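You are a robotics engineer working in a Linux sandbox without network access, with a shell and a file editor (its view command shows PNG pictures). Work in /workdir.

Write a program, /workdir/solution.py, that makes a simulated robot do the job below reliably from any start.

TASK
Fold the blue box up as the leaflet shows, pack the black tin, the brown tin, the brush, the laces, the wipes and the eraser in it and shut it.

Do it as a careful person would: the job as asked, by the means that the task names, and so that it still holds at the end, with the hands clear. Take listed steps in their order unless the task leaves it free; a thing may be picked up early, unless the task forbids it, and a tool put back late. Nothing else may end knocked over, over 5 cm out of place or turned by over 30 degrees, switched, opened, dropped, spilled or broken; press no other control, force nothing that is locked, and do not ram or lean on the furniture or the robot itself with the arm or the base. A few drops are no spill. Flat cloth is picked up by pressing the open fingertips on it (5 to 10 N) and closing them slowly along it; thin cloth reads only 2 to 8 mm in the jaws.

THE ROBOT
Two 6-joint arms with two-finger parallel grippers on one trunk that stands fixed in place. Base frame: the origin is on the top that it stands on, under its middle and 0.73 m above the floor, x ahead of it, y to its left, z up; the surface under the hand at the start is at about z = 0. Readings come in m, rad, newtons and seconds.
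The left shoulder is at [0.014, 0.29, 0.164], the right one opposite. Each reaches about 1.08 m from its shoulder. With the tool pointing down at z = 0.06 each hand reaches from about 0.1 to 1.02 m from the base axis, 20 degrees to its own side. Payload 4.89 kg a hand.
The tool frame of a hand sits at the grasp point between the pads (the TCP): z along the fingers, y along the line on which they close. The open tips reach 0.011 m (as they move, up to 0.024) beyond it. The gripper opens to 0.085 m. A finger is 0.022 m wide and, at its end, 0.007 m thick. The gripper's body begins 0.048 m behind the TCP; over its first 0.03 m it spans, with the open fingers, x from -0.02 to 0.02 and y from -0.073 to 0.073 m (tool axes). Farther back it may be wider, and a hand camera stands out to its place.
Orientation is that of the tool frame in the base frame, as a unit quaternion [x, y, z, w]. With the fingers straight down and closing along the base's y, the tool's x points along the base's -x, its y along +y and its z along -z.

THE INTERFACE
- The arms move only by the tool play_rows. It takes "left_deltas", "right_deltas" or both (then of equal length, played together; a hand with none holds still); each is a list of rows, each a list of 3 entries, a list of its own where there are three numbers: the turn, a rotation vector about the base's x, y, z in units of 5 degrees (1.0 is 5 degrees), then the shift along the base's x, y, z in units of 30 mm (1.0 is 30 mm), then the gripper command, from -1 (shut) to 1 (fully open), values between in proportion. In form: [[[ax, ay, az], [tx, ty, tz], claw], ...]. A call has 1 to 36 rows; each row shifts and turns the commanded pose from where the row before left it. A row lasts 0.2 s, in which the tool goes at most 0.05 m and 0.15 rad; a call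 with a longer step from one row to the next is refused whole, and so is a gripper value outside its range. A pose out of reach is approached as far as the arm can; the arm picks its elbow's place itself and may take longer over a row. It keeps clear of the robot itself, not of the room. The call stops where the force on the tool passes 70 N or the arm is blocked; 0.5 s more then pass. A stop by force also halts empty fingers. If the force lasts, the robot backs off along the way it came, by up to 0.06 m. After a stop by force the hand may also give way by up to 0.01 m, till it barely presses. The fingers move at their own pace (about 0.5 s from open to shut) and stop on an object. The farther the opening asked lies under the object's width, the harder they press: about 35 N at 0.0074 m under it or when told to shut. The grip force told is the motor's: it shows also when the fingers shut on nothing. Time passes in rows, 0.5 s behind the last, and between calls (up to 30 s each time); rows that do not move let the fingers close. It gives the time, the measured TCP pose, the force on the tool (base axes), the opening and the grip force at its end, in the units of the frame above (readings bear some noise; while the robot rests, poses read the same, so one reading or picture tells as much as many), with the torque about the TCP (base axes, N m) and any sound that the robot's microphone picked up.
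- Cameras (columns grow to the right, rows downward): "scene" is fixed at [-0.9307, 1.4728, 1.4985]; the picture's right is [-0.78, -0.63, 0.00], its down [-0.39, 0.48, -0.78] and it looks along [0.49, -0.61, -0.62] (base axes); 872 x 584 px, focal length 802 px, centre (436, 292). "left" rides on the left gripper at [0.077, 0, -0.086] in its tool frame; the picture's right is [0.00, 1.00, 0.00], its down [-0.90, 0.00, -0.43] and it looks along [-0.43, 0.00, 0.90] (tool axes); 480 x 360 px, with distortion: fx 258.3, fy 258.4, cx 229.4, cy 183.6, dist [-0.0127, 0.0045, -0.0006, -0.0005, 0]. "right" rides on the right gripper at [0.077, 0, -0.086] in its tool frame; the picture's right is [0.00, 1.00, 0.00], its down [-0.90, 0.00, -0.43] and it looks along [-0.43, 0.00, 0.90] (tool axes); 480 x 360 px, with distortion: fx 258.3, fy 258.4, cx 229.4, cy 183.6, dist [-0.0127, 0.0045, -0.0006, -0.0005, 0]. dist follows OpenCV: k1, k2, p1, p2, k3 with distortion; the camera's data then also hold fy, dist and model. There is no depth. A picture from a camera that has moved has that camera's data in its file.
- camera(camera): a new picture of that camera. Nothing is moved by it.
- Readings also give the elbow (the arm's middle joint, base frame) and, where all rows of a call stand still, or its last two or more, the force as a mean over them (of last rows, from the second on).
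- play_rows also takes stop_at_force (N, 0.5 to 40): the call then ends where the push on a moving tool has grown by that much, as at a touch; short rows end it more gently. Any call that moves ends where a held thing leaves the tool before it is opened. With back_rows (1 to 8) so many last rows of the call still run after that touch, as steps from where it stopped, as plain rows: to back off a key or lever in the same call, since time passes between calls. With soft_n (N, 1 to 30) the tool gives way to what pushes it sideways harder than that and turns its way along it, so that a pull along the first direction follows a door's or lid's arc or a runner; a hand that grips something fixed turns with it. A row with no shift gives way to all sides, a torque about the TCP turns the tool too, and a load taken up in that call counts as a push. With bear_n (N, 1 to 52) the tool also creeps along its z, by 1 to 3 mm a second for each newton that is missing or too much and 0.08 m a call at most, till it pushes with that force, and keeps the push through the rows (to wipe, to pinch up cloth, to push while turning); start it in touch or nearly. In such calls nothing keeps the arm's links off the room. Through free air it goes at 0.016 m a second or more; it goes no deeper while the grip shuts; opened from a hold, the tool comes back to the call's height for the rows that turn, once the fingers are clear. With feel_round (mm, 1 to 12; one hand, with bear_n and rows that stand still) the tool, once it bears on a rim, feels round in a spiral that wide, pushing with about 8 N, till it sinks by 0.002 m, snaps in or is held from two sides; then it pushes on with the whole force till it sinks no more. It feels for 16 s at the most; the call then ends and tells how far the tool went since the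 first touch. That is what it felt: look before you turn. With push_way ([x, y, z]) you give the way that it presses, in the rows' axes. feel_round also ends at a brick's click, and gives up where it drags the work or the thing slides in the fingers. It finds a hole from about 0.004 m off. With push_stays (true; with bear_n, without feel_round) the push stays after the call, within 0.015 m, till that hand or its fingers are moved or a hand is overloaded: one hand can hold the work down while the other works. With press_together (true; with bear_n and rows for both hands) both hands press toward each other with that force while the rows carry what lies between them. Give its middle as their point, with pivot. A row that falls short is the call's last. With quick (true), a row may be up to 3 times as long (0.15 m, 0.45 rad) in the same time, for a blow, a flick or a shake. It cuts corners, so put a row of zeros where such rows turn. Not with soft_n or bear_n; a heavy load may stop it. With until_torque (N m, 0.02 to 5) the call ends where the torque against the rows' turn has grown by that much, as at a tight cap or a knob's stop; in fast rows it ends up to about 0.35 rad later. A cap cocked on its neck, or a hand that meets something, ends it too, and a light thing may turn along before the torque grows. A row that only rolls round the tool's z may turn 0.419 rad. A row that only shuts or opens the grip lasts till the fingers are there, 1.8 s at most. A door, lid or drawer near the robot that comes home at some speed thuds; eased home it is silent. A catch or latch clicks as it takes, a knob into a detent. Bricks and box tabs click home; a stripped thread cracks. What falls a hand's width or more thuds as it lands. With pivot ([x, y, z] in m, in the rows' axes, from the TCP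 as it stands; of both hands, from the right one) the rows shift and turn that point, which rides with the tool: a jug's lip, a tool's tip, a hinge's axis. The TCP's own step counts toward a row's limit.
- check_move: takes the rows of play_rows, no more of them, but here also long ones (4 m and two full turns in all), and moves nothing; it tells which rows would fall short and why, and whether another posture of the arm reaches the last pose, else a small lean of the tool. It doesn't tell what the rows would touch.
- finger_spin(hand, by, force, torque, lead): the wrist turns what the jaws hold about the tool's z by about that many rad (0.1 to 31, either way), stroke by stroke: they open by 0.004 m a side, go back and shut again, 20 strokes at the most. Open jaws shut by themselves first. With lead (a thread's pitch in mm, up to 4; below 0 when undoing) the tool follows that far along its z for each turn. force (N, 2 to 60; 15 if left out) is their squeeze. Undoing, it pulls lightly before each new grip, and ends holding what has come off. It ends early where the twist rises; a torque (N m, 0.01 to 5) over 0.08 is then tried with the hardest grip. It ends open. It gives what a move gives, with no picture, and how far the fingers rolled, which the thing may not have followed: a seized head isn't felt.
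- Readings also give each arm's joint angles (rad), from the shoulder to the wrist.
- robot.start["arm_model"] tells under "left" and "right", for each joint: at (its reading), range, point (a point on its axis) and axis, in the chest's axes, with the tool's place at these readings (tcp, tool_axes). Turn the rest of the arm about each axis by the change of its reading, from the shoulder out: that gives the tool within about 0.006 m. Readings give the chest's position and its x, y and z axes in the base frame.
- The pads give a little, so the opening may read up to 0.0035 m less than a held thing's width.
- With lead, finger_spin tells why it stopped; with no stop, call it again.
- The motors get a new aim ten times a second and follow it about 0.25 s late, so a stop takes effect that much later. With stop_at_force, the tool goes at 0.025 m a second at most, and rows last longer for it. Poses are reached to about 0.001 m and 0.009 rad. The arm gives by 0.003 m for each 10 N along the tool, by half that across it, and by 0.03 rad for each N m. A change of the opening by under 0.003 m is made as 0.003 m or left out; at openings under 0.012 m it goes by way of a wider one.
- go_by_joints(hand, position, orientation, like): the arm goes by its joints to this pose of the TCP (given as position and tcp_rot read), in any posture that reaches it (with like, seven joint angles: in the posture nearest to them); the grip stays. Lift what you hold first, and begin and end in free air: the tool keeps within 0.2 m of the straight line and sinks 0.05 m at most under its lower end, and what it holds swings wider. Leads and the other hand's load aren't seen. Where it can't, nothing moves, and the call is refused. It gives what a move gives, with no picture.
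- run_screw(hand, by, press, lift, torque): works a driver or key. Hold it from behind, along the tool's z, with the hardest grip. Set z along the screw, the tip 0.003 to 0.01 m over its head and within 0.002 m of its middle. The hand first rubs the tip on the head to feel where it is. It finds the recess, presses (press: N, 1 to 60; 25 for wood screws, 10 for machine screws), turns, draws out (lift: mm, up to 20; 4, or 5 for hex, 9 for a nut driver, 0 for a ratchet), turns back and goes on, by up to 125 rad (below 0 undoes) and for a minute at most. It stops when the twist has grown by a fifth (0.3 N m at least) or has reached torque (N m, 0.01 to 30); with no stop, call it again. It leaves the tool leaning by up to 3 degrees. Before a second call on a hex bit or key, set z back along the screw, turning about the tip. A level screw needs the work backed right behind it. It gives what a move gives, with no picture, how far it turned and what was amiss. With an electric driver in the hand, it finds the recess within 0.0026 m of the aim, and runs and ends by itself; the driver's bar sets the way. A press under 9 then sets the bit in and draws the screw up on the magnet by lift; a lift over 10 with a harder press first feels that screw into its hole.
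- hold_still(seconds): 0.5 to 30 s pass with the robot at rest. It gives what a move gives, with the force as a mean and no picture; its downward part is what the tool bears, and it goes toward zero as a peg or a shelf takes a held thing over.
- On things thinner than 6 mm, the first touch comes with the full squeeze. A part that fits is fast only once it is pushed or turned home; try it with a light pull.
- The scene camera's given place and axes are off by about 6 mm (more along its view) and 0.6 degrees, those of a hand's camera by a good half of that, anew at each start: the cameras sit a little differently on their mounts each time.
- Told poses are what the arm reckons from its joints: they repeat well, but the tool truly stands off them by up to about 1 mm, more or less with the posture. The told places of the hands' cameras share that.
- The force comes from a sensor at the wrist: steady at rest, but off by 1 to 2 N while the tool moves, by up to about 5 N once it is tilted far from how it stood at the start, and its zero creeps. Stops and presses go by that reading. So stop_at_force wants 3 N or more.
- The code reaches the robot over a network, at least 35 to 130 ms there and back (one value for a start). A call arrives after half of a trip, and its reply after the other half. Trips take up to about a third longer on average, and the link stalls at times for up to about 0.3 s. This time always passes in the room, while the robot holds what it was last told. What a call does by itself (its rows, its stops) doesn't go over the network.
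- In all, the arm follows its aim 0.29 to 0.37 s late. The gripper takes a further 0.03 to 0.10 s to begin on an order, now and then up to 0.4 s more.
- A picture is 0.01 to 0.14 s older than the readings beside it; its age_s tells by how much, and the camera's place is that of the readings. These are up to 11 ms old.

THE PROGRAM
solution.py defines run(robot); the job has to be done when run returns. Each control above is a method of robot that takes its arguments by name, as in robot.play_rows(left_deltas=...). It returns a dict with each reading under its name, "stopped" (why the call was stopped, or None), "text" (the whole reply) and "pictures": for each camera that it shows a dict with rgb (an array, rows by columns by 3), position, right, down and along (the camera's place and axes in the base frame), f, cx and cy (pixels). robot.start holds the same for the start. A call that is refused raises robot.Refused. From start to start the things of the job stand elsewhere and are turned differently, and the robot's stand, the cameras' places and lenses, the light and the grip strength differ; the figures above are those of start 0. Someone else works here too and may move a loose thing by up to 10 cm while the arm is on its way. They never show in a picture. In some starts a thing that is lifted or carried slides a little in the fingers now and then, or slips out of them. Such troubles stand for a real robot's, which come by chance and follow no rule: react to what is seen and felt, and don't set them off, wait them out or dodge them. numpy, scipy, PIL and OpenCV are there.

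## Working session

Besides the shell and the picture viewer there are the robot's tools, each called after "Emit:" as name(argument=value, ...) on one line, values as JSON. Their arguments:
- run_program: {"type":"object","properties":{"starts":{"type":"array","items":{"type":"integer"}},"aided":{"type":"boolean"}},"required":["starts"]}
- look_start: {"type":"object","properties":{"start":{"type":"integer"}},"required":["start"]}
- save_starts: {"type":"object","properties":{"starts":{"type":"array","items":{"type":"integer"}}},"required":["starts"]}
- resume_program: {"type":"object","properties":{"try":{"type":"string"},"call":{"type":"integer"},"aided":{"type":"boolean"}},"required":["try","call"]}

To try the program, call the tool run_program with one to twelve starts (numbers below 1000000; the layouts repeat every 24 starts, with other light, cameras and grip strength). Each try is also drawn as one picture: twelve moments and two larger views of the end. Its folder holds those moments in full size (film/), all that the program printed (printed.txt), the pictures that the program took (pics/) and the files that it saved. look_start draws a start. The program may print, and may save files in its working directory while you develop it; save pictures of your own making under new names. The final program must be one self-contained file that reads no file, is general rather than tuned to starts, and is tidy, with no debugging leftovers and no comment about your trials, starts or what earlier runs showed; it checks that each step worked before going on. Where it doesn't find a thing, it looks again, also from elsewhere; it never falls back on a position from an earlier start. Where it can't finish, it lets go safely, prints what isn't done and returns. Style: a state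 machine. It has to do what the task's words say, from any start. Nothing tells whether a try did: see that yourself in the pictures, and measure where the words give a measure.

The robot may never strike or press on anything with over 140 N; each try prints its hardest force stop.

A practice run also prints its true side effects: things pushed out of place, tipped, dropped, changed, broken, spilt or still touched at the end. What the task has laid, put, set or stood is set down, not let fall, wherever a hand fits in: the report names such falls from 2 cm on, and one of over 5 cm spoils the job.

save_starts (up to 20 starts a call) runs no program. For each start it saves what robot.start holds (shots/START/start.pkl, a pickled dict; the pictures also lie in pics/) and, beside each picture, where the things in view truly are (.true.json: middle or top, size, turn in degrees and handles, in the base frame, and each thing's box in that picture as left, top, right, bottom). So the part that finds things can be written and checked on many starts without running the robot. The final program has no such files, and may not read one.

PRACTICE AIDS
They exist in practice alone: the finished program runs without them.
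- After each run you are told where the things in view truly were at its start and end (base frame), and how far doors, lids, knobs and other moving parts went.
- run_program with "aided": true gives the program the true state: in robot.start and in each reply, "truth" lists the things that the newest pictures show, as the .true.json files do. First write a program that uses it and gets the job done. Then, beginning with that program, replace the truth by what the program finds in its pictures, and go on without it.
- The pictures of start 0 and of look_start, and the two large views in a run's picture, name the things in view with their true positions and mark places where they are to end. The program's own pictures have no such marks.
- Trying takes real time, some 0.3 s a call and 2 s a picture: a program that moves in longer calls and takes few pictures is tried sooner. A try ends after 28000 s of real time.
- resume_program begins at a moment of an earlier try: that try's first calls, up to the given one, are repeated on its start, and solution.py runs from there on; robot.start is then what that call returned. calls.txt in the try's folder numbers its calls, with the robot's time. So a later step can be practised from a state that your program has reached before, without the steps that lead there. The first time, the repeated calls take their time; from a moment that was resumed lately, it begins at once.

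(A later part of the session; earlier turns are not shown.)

View /tmp/m0.jpg

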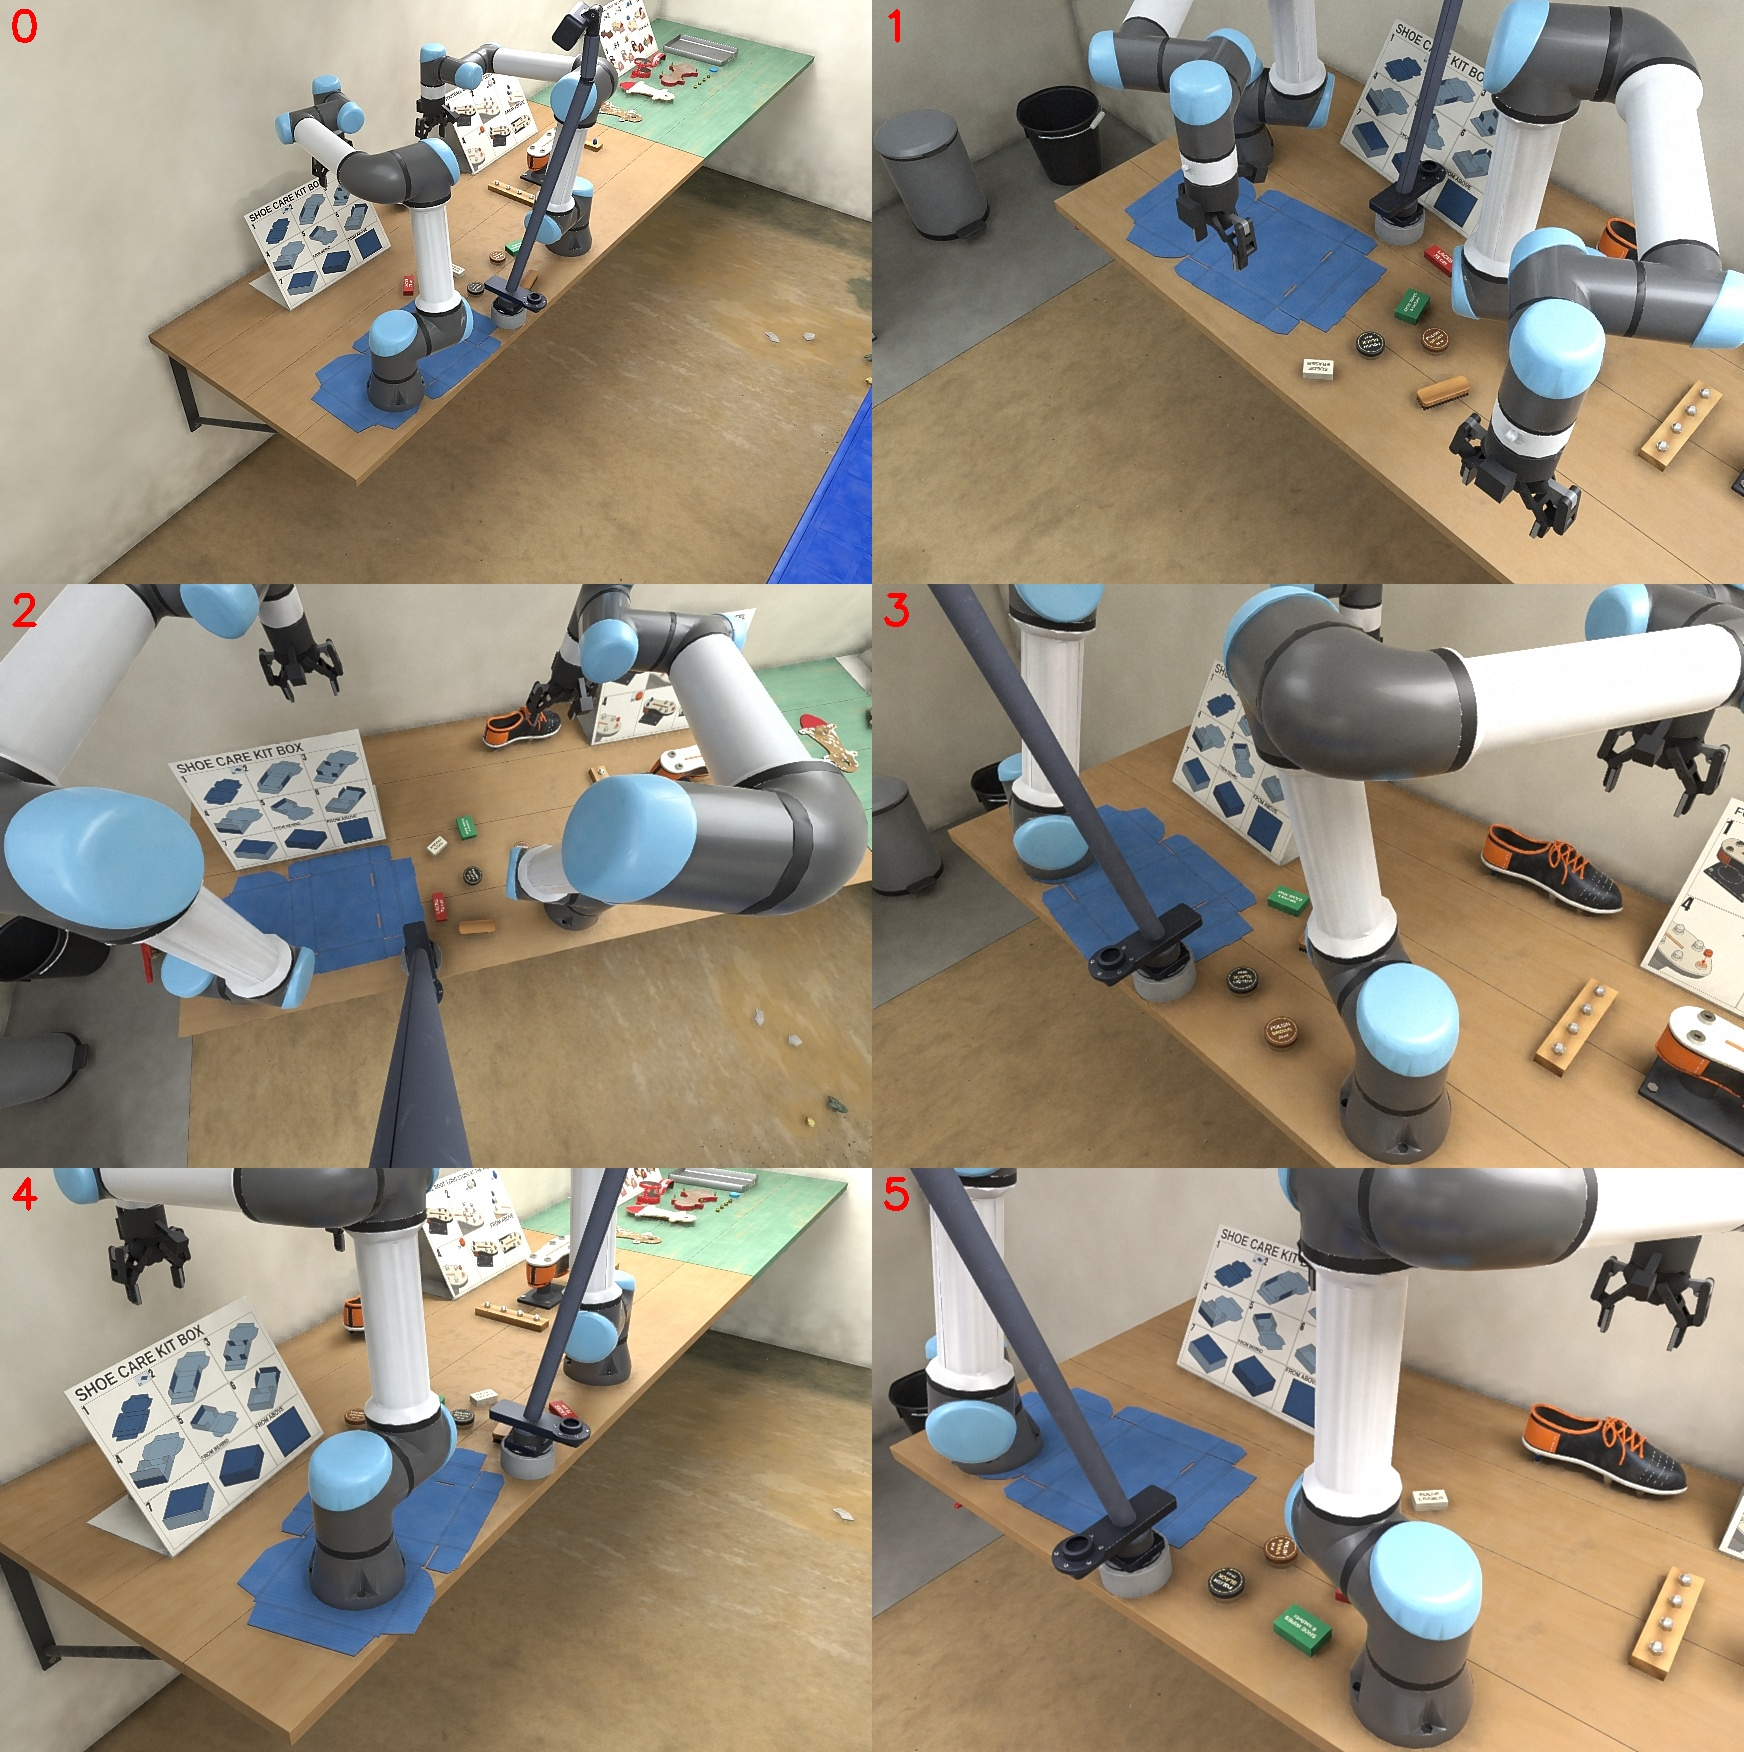

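View /tmp/m1.jpg

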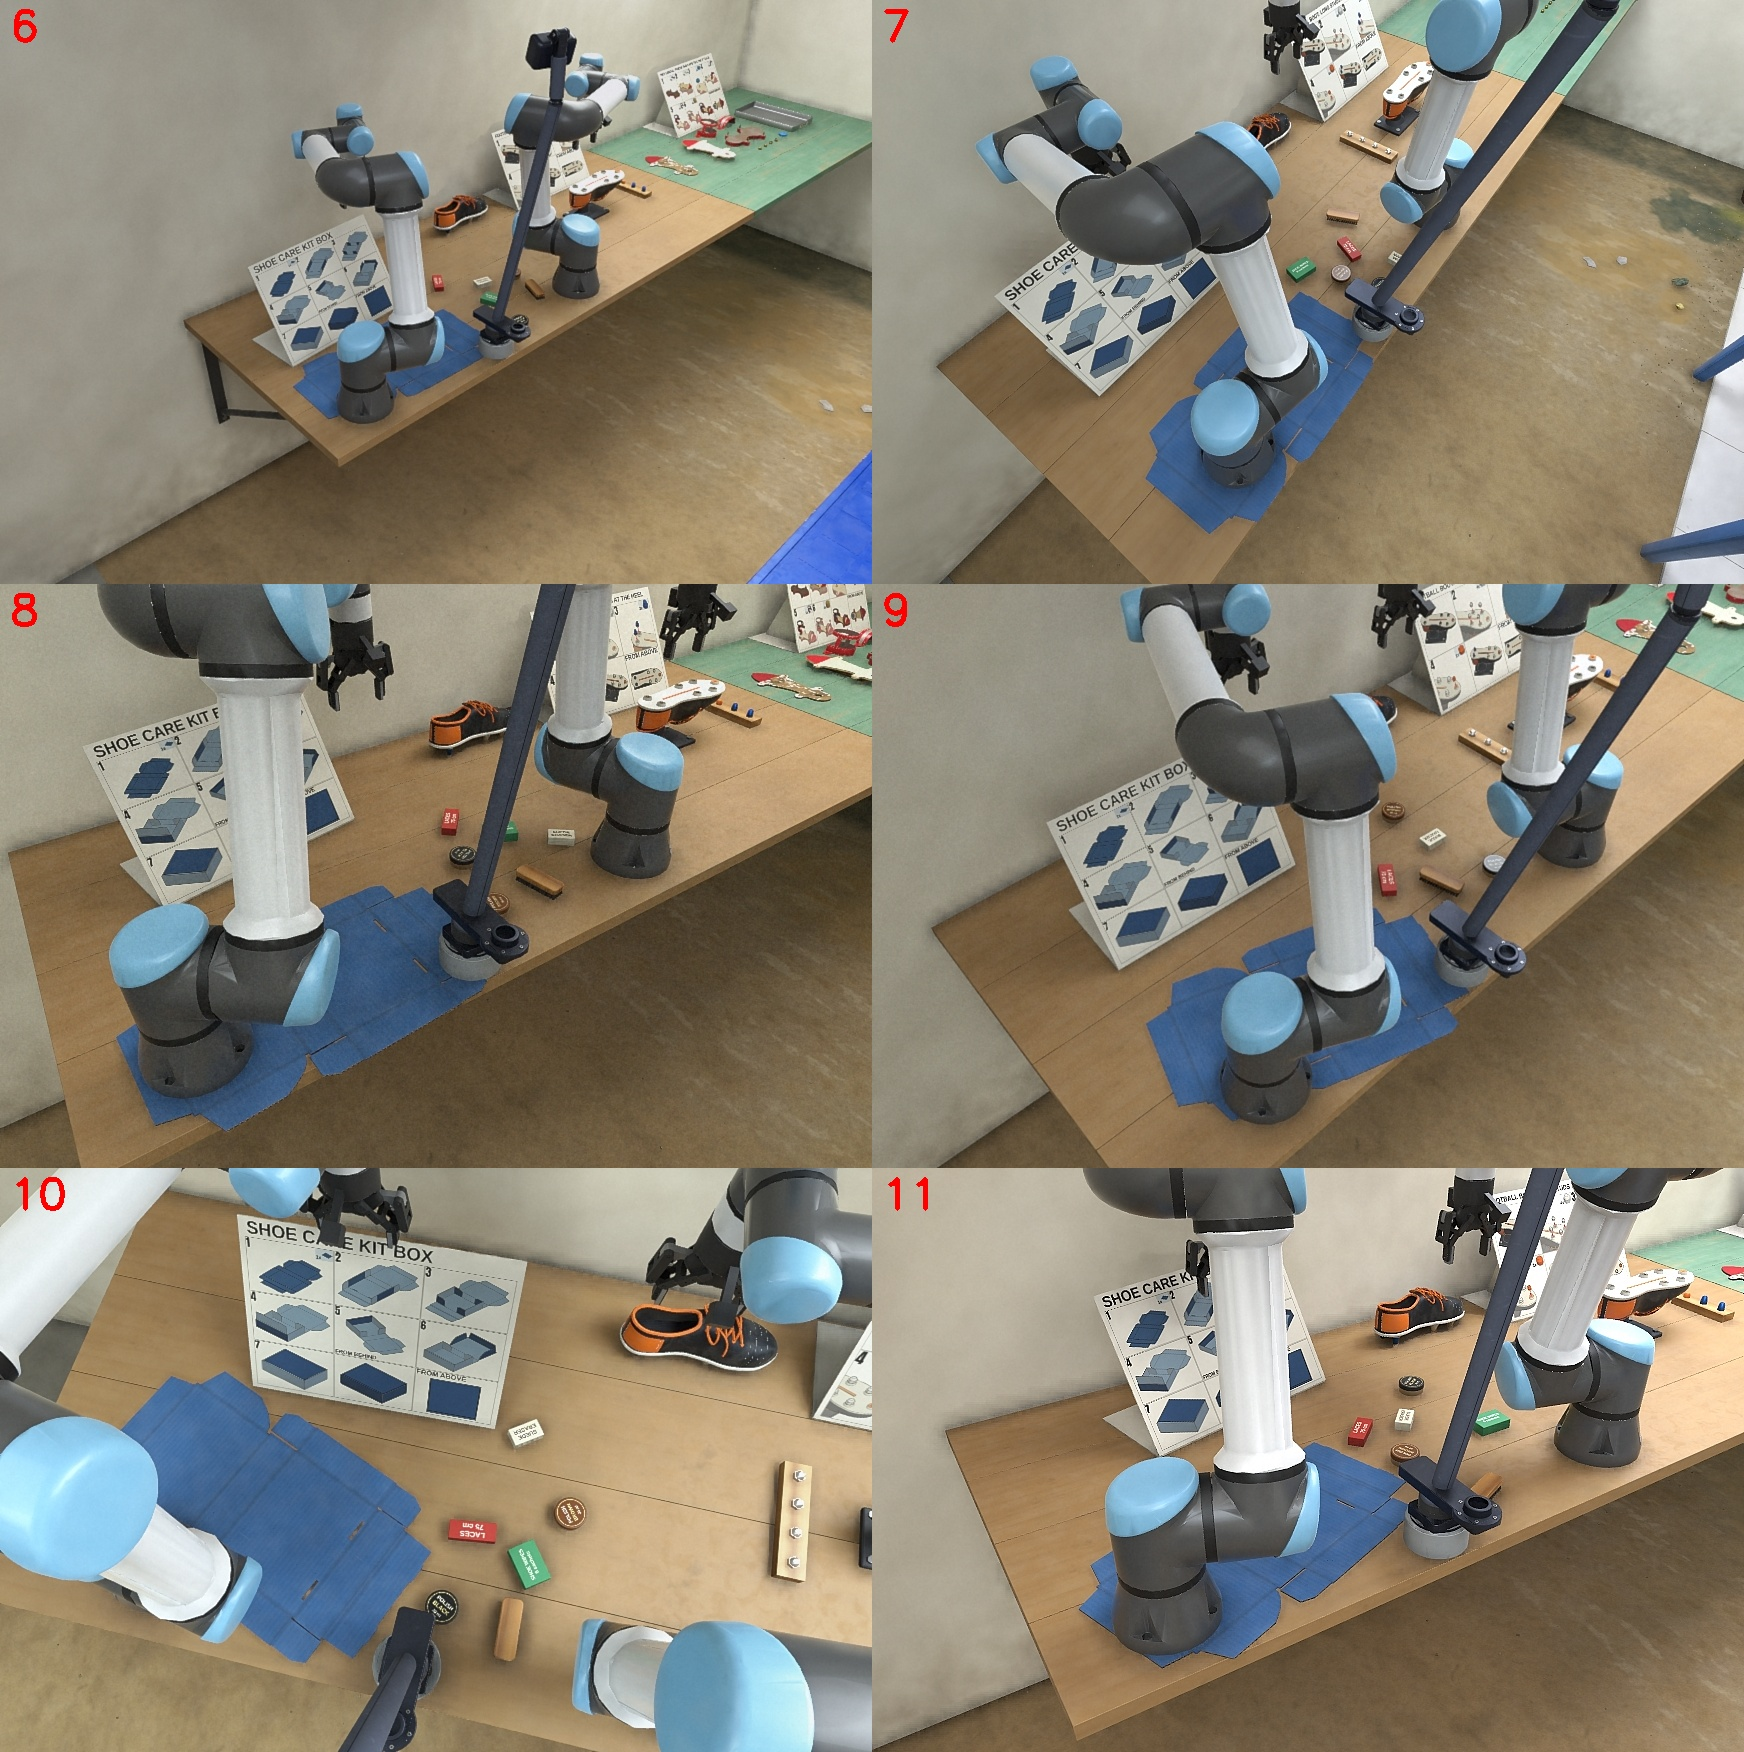

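View /tmp/m2.jpg

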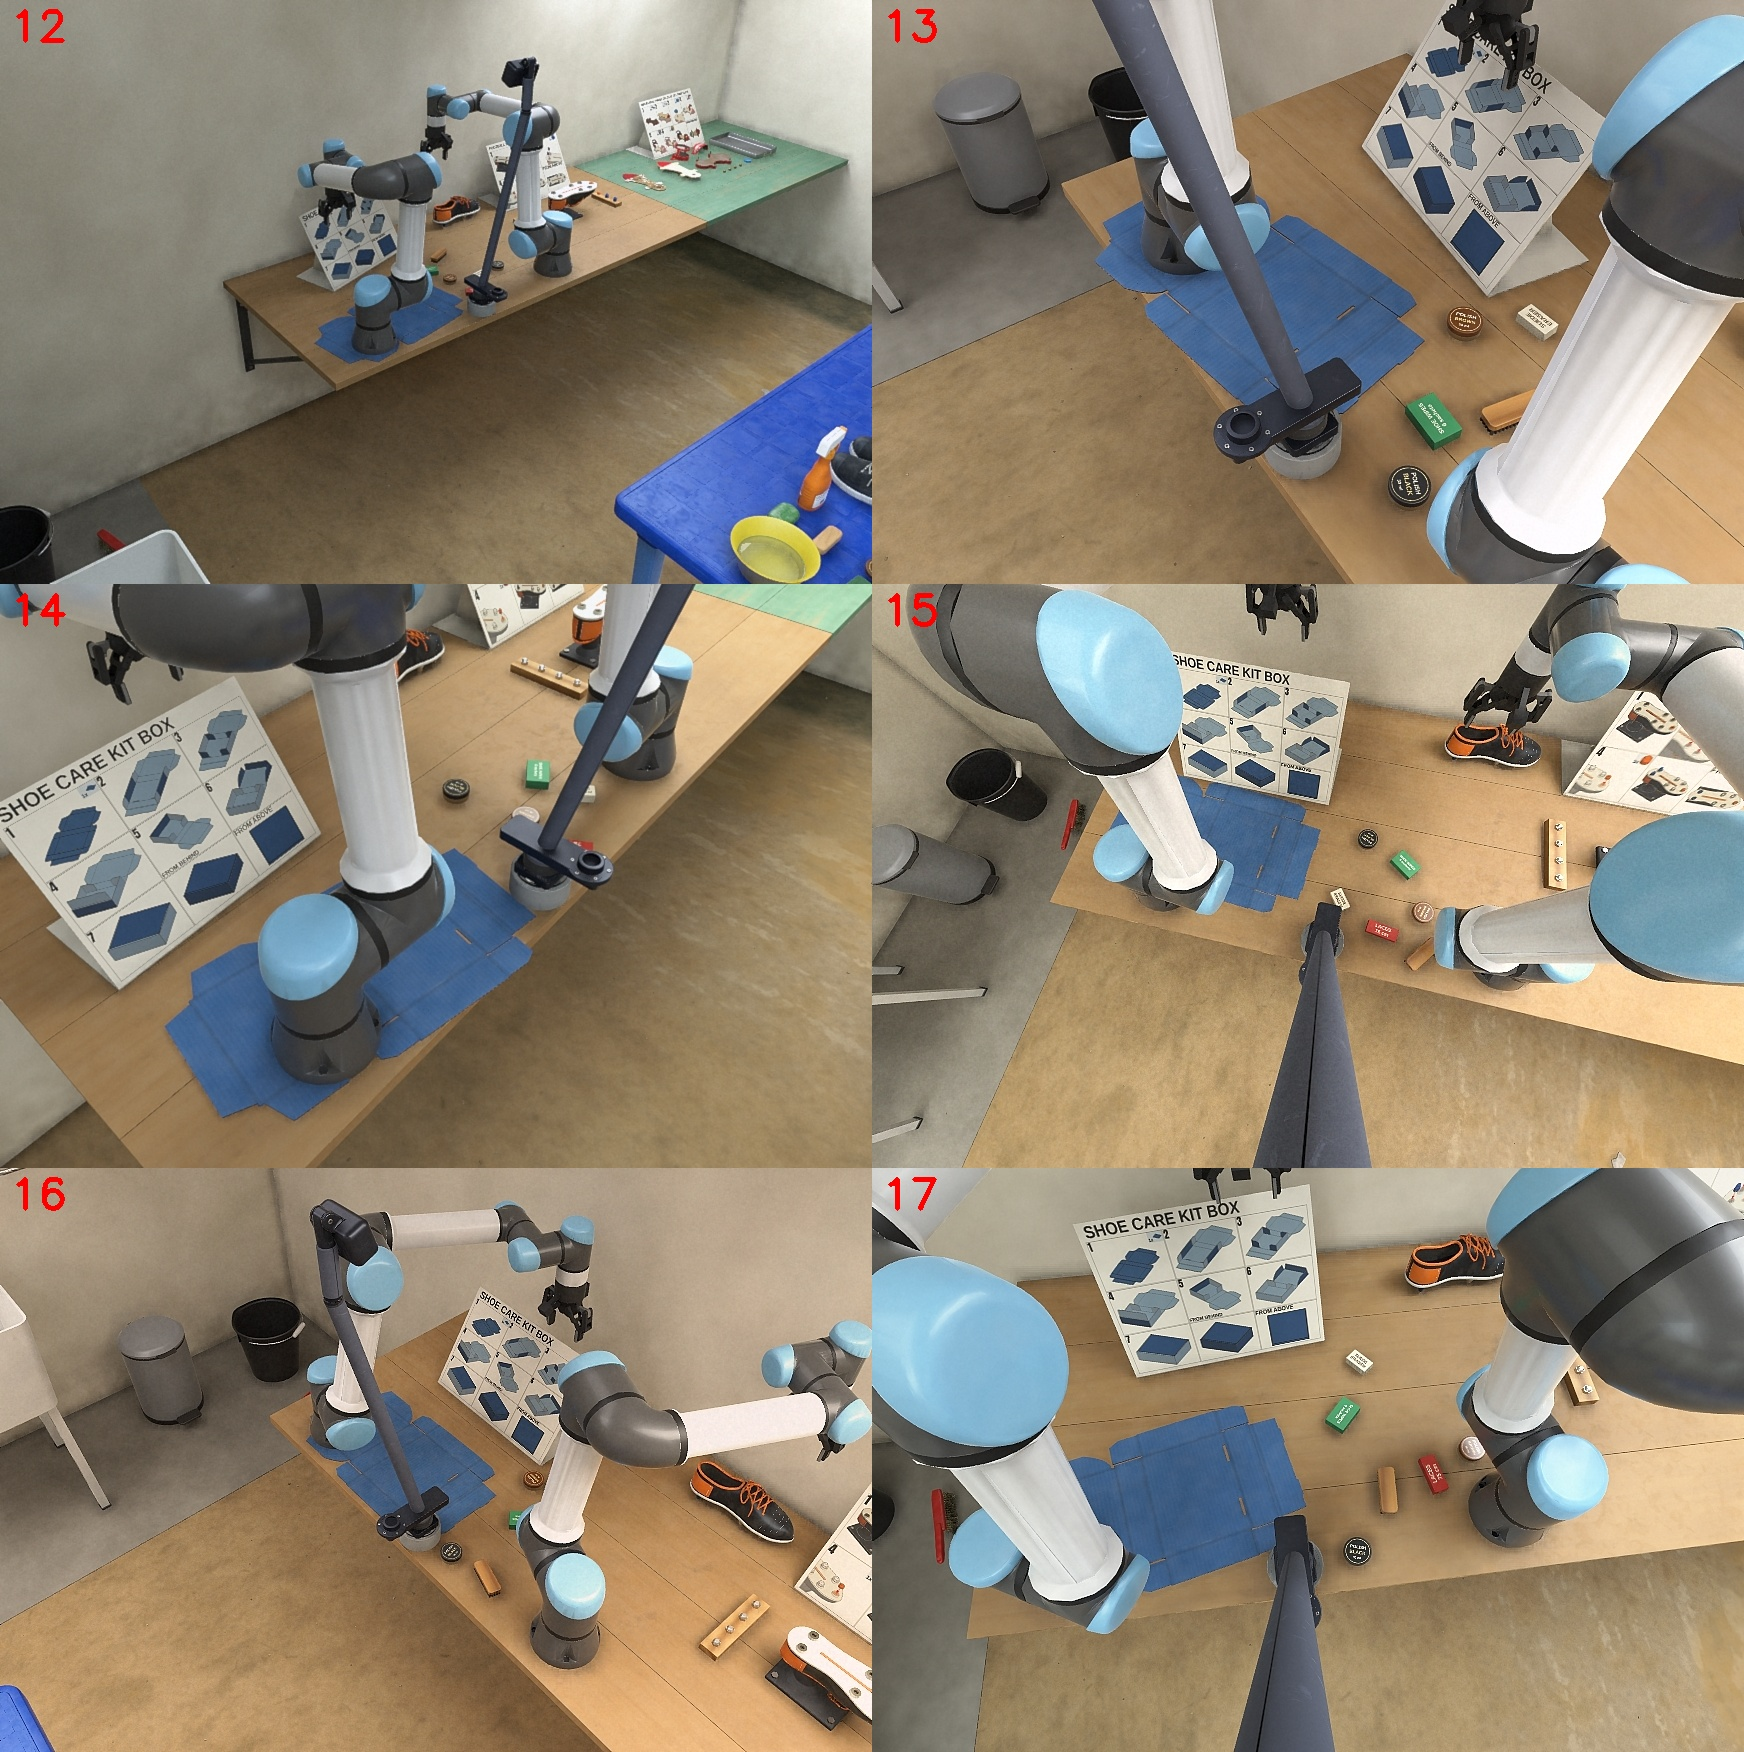

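View /tmp/m3.jpg

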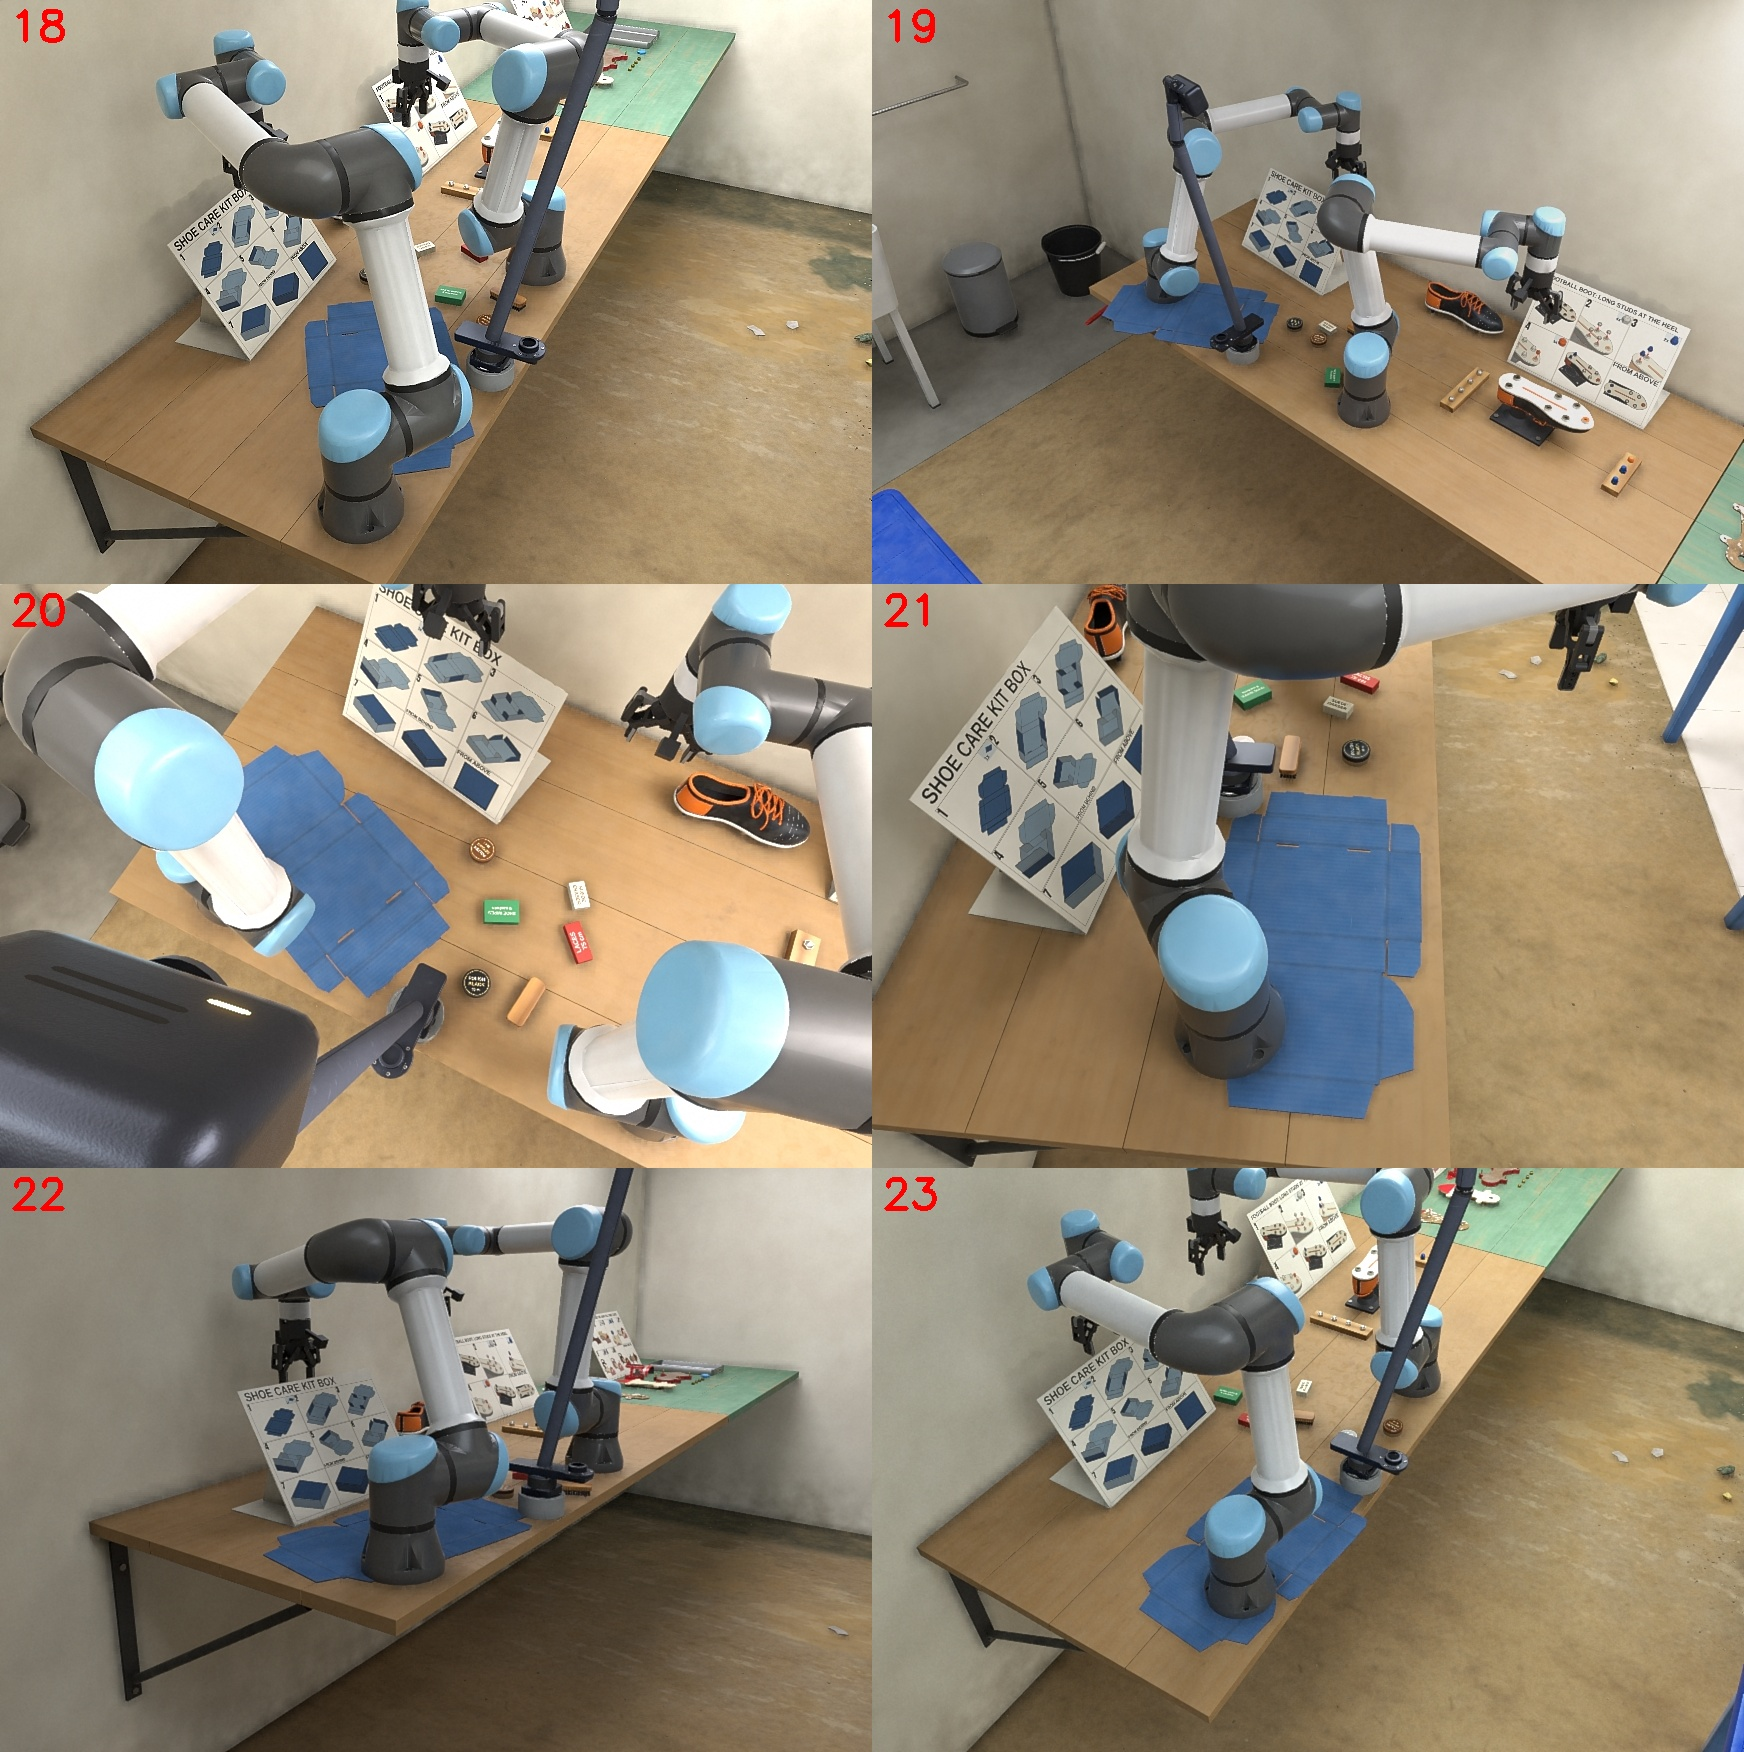

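```bash
cd /workdir; cat > /tmp/m2.py <<'E'
import json,pickle,numpy as np,cv2,glob
seen={}
for s in range(24):
    T={}
    for c in ['scene','left','right']:
        for t in json.load(open(f'shots/{s}/pics/000_{c}.true.json'))['things']: T[t['name']]=t
    b=T['blue box']; a=np.radians(b['yaw']); R=np.array([[np.cos(a),np.sin(a),0],[-np.sin(a),np.cos(a),0],[0,0,1]]); c=np.array(b['centre'])*[1,1,0]
    for n,t in T.items():
        if n.startswith('blue box '):
            seen.setdefault(n,[]).append((s,R@(t['centre']-c),R@(t['handles'][0]-c) if 'handles' in t else np.zeros(3),R@(t['pivot']-c),R@t['axis'],t['now'],t['shut_open']))
np.set_printoptions(precision=4,suppress=True)
for n,l in seen.items():
    print(n,len(l),'centre',np.mean([x[1] for x in l],0),'handle',np.mean([x[2] for x in l],0),'pivot',np.mean([x[3] for x in l],0),'axis',np.mean([x[4] for x in l],0),l[0][5],l[0][6])
E
python3 /tmp/m2.py; cat shots/1/pics/000_scene.true.json | head -c 3000
```

```text
{"time_s": 0.0, "things": [{"name": "blue box", "centre": [0.233, -0.122, 0.002], "size": [0.213, 0.173, 0.003], "yaw": -172.0, "tilt": 0, "foot_top_z": [0.0, 0.003], "box": [337, 210, 471, 307]}, {"name": "black tin", "centre": [0.279, 0.171, 0.011], "size": [0.052, 0.052, 0.021], "yaw": -30.0, "tilt": 0, "foot_top_z": [0.0, 0.021], "box": [484, 331, 513, 360]}, {"name": "blue box inside", "top": [0.233, -0.124, 0.003], "size": [0.186, 0.136], "yaw": -172.0}, {"name": "brown tin", "centre": [0.19, 0.247, 0.011], "size": [0.052, 0.052, 0.021], "yaw": 170.0, "tilt": 0, "foot_top_z": [0.0, 0.021], "box": [548, 327, 578, 356]}, {"name": "brush", "centre": [0.269, 0.328, 0.012], "size": [0.092, 0.032, 0.023], "yaw": 156.0, "tilt": 0, "foot_top_z": [0.0, 0.023], "box": [544, 375, 599, 411]}, {"name": "laces",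 "centre": [0.019, 0.128, 0.009], "size": [0.075, 0.03, 0.018], "yaw": 82.0, "tilt": 0, "foot_top_z": [0.0, 0.018], "box": [552, 245, 581, 278]}, {"name": "wipes", "centre": [0.153, 0.163, 0.01], "size": [0.066, 0.044, 0.02], "yaw": -164.0, "tilt": 0, "foot_top_z": [0.0, 0.02], "box": [522, 288, 558, 326]}, {"name": "eraser", "centre": [0.381, 0.14, 0.009], "size": [0.052, 0.03, 0.018], "yaw": -50.0, "tilt": 0, "foot_top_z": [0.0, 0.018], "box": [431, 359, 462, 380]}, {"name": "blue box left front ear", "centre": [0.349, 0.007, 0.002], "handles": [[0.336, 0.028, 0.002]], "moves": "turns", "axis": [0.99, 0.13, 0.0], "pivot": [0.354, -0.022, 0.002], "now": -0.0, "shut_open": [90.0, 0.0], "box": [387, 307, 428, 335]}, {"name": "blue box left side", "centre": [0.365, -0.104, 0.002], "moves": "turns", "axis": [0.13, -0.99, 0.0], "pivot": [0.338, -0.108, 0.002], "now": 0.0, "shut_open": [90.0, 0.0], "box": [320, 269, 404, 324]}, {"name": "blue box left back ear", "centre": [0.38, -0.216, 0.002], "handles": [[0.372, -0.24, 0.002]], "moves": "turns", "axis": [-0.99, -0.13, 0.0], "pivot": [0.376, -0.187, 0.002], "now": 0.0, "shut_open": [90.0, 0.0], "box": [302, 257, 337, 284]}, {"name": "blue box front wall", "centre": [0.218, -0.01, 0.002], "moves": "turns", "axis": [0.99, 0.13, 0.0], "pivot": [0.221, -0.036, 0.002], "now": -0.0, "shut_open": [90.0, 0.0], "box": [405, 244, 493, 321]}, {"name": "blue box wall top", "centre": [0.214, 0.02, 0.002], "moves": "turns", "axis": [0.99, 0.13, 0.0], "pivot": [0.214, 0.016, 0.002], "now": -0.0, "shut_open": [90.0, 0.0], "box": [429, 256, 494, 321]}, {"name": "blue box inner wall", "centre": [0.21, 0.049, 0.002], "handles": [[0.207, 0.067, 0.002]], "moves": "turns", "axis": [0.99, 0.13, 0.0], "pivot": [0.213, 0.023, 0.002], "now": -0.0, "shut_open":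 [90.0, 0.0], "box": [431, 257, 515, 333]}, {"name": "blue box back wall", "centre": [0.248, -0.234, 0.002], "moves": "turns", "axis": [-0.99, -0.13, 0.0], "pivot": [0.244, -0.208, 0.002], "now": -0.0, "shut_open": [90.0, 0.0], "box": [317, 200, 404, 268]}]}Traceback (most recent call last):
  File "/tmp/m2.py", line 10, in <module>
    seen.setdefault(n,[]).append((s,R@(t['centre']-c),R@(t['handles'][0]-c) if 'handles' in t else np.zeros(3),R@(t['pivot']-c),R@t['axis'],t['now'],t['shut_open']))
                                       ~^^^^^^^^^^
KeyError: 'centre'
```

```bash
cd /workdir; python3 -c "
import cv2
im=cv2.imread('shots/10/pics/000_scene.png')[30:280,220:540]
a=cv2.resize(im,None,fx=4,fy=4,interpolation=cv2.INTER_CUBIC)
cv2.imwrite('/tmp/a.png',a)
"
```

```text
(no output)
```

View /tmp/a.png

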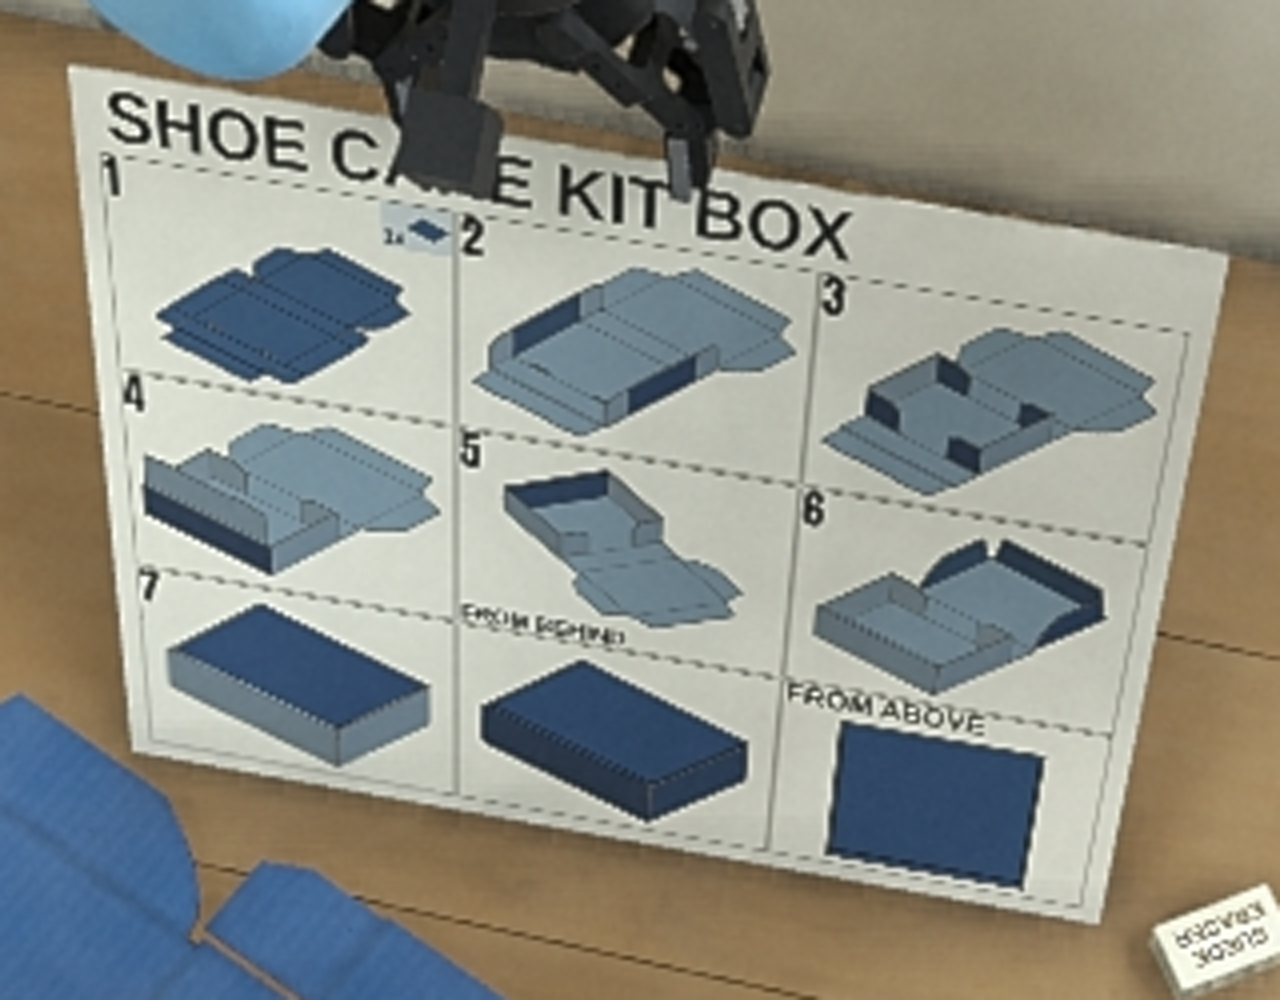

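```bash
cd /workdir; sed -i "s/if n.startswith('blue box '):/if n.startswith('blue box ') and 'pivot' in t:/" /tmp/m2.py; python3 /tmp/m2.py; python3 -c "import mujoco" ; pip list 2>/dev/null
```

```text
blue box right front ear 12 centre [ 0.1333 -0.1124  0.002 ] handle [ 0.1288 -0.135   0.002 ] pivot [ 0.1339 -0.0831  0.002 ] axis [-1.0007 -0.0002  0.    ] -0.0 [90.0, 0.0]
blue box left front ear 2 centre [-0.1329 -0.1118  0.002 ] handle [-0.1229 -0.1346  0.002 ] pivot [-0.1339 -0.0826  0.002 ] axis [-0.9992  0.0045  0.    ] -0.0 [90.0, 0.0]
blue box left side 2 centre [-0.1331  0.0008  0.002 ] handle [0. 0. 0.] pivot [-0.106   0.0009  0.002 ] axis [0.0045 0.9992 0.    ] 0.0 [90.0, 0.0]
blue box left back ear 1 centre [-0.1325  0.1135  0.002 ] handle [-0.1212  0.1362  0.002 ] pivot [-0.1326  0.0843  0.002 ] axis [ 0.9985 -0.009   0.    ] 0.0 [90.0, 0.0]
blue box front wall 6 centre [-0.0004 -0.1132  0.002 ] handle [0. 0. 0.] pivot [-0.0003 -0.0865  0.002 ] axis [-1.002   0.0029  0.    ] -0.0 [90.0, 0.0]
blue box wall top 6 centre [-0.0004 -0.1431  0.002 ] handle [0. 0. 0.] pivot [-0.0004 -0.1394  0.002 ] axis [-1.002   0.0029  0.    ] -0.0 [90.0, 0.0]
blue box inner wall 5 centre [-0.0004 -0.1725  0.002 ] handle [ 0.     -0.1908  0.002 ] pivot [-0.0002 -0.1463  0.002 ] axis [-1.0014  0.0026  0.    ] -0.0 [90.0, 0.0]
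blue box back wall 2 centre [0.0002 0.1134 0.002 ] handle [0. 0. 0.] pivot [0.0006 0.087  0.002 ] axis [ 1.0015 -0.0068  0.    ] -0.0 [90.0, 0.0]
blue box right side 13 centre [0.1332 0.0002 0.002 ] handle [0. 0. 0.] pivot [0.1065 0.     0.002 ] axis [ 0.0005 -1.0011  0.    ] 0.0 [90.0, 0.0]
blue box right back ear 6 centre [0.1328 0.113  0.002 ] handle [0.1287 0.1355 0.002 ] pivot [0.1337 0.0836 0.002 ] axis [1.     0.0006 0.    ] 0.0 [90.0, 0.0]
blue box right lid wing 3 centre [0.1228 0.2253 0.002 ] handle [0.1392 0.2377 0.002 ] pivot [0.1016 0.2217 0.002 ] axis [-0.0012 -1.001   0.    ] 0.0 [90.0, 0.0]
```

```bash
mkdir -p /workdir/dev && cd /workdir && cat > dev/lib.py <<'E'
import numpy as np, cv2, pickle, time
from scipy.spatial.transform import Rotation as Rot
np.set_printoptions(precision=4,suppress=True,linewidth=200)
A=np.array
def unit(v):
    v=A(v,float); return v/np.linalg.norm(v)
def frame(z,y):
    z=unit(z); y=A(y,float); y=unit(y-z*(y@z)); return np.c_[np.cross(y,z),y,z]
def rz(d): return Rot.from_euler('z',d,degrees=True).as_matrix()
def rot(ax,d): return Rot.from_rotvec(unit(ax)*np.radians(d)).as_matrix()
DOWN=frame([0,0,-1],[0,1,0])
def claw(w): return float(np.clip(w/0.085*2-1,-1,1))
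class Bot:
    def __init__(s,robot):
        s.r=robot; s.last=robot.start; s.n=0
        s.w={h:min(0.085,robot.start[h+'_grip_width']) for h in('left','right')}
        s.truth=robot.start.get('truth')
    def pose(s,h):
        return A(s.last[h+'_position'],float),Rot.from_quat(s.last[h+'_tcp_rot']).as_matrix()
    def force(s,h): return A(s.last[h+'_contact_force'])
    def rows(s,h,way,n_each):
        p,R=s.pose(h); out=[]
        for (p1,R1,w),n in zip(way,n_each):
            p1=p if p1 is None else A(p1,float); R1=R if R1 is None else R1
            w0=s.w[h]; w=w0 if w is None else w
            rv=Rot.from_matrix(R1@R.T).as_rotvec()
            for i in range(n):
                out.append([list(np.degrees(rv)/5/n),list((p1-p)/0.03/n),claw(w)])
            p,R=p1,R1; s.w[h]=w
        return out
    def go(s,left=None,right=None,v=0.04,a=0.13,nmin=1,**kw):
        ways={h:(w if isinstance(w,list) else [w]) for h,w in(('left',left),('right',right)) if w is not None}
        m=max(len(w) for w in ways.values()); ns=[nmin]*m
        for h,w in ways.items():
            w+= [(None,None,None)]*(m-len(w))
            p,R=s.pose(h)
            for i,(p1,R1,_) in enumerate(w):
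                p1=p if p1 is None else A(p1,float); R1=R if R1 is None else R1
                ns[i]=max(ns[i],int(np.ceil(np.linalg.norm(p1-p)/v)),int(np.ceil(Rot.from_matrix(R1@R.T).magnitude()/a)))
                p,R=p1,R1
        rows={h:s.rows(h,w,ns) for h,w in ways.items()}
        N=sum(ns)
        for i in range(0,N,36):
            s.last=s.r.play_rows(**{h+'_deltas':r[i:i+36] for h,r in rows.items()},**kw)
            if s.last.get('truth'): s.truth=s.last['truth']
            if s.last['stopped']:
                print('STOP',s.last['stopped']); break
        return s.last
    def cam(s,c,name=None):
        r=s.r.camera(camera=c); p=r['pictures'][c]
        if r.get('truth'): s.truth=r['truth']
        if name: pickle.dump((dict(p),r.get('truth')),open(name+'.pkl','wb'))
        return p
    def st(s,tag=''):
        for h in('left','right'):
            print(tag,h[0],s.pose(h)[0],'F',s.force(h),'w',s.last[h+'_grip_width'],s.last[h+'_grip_force'],end=' | ')
        print()
    def things(s):
        t=s.truth
        if isinstance(t,dict): t=t['things']
        return {x['name']:x for x in t}
    def angles(s):
        T=s.things(); b=T['blue box']
        print('box',b['centre'],b['yaw'],b['tilt'],{n[9:]:t['now'] for n,t in T.items() if 'now' in t and n.startswith('blue')})
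E
cat > dev/e1.py <<'E'
def run(robot):
    b=Bot(robot)
    T=b.things(); c=A(T['blue box']['centre']); 
    print(type(b.truth))
    r=b.go(left=([0.45,0.35,0.35],None,None),right=([0.30,-0.12,0.33],rot([0,1,0],25)@DOWN,None))
    print(r['text']); print(list(r.keys()))
    b.cam('right','a1'); b.angles()
    b.go(right=([0.30,-0.12,0.18],None,None)); b.cam('right','a2');
    b.go(right=([0.36,-0.30,0.18],None,None)); b.cam('right','a3');
    b.go(right=([0.38,-0.40,0.18],None,None)); b.cam('right','a4');
    print(b.last['text'])
    for n,t in b.things().items(): print(t)
    b.go(right=([0.26,0.0,0.12],None,None)); b.cam('right','a5');
    b.go(right=([0.26,0.0,0.25],None,None));
    b.go(right=([0.30,0.2,0.25],None,None),left=([0.45,0.55,0.35],None,None)); b.cam('right','a6');
    b.cam('scene','a7')
E
cat dev/lib.py dev/e1.py > solution.py
```

```text
(no output)
```

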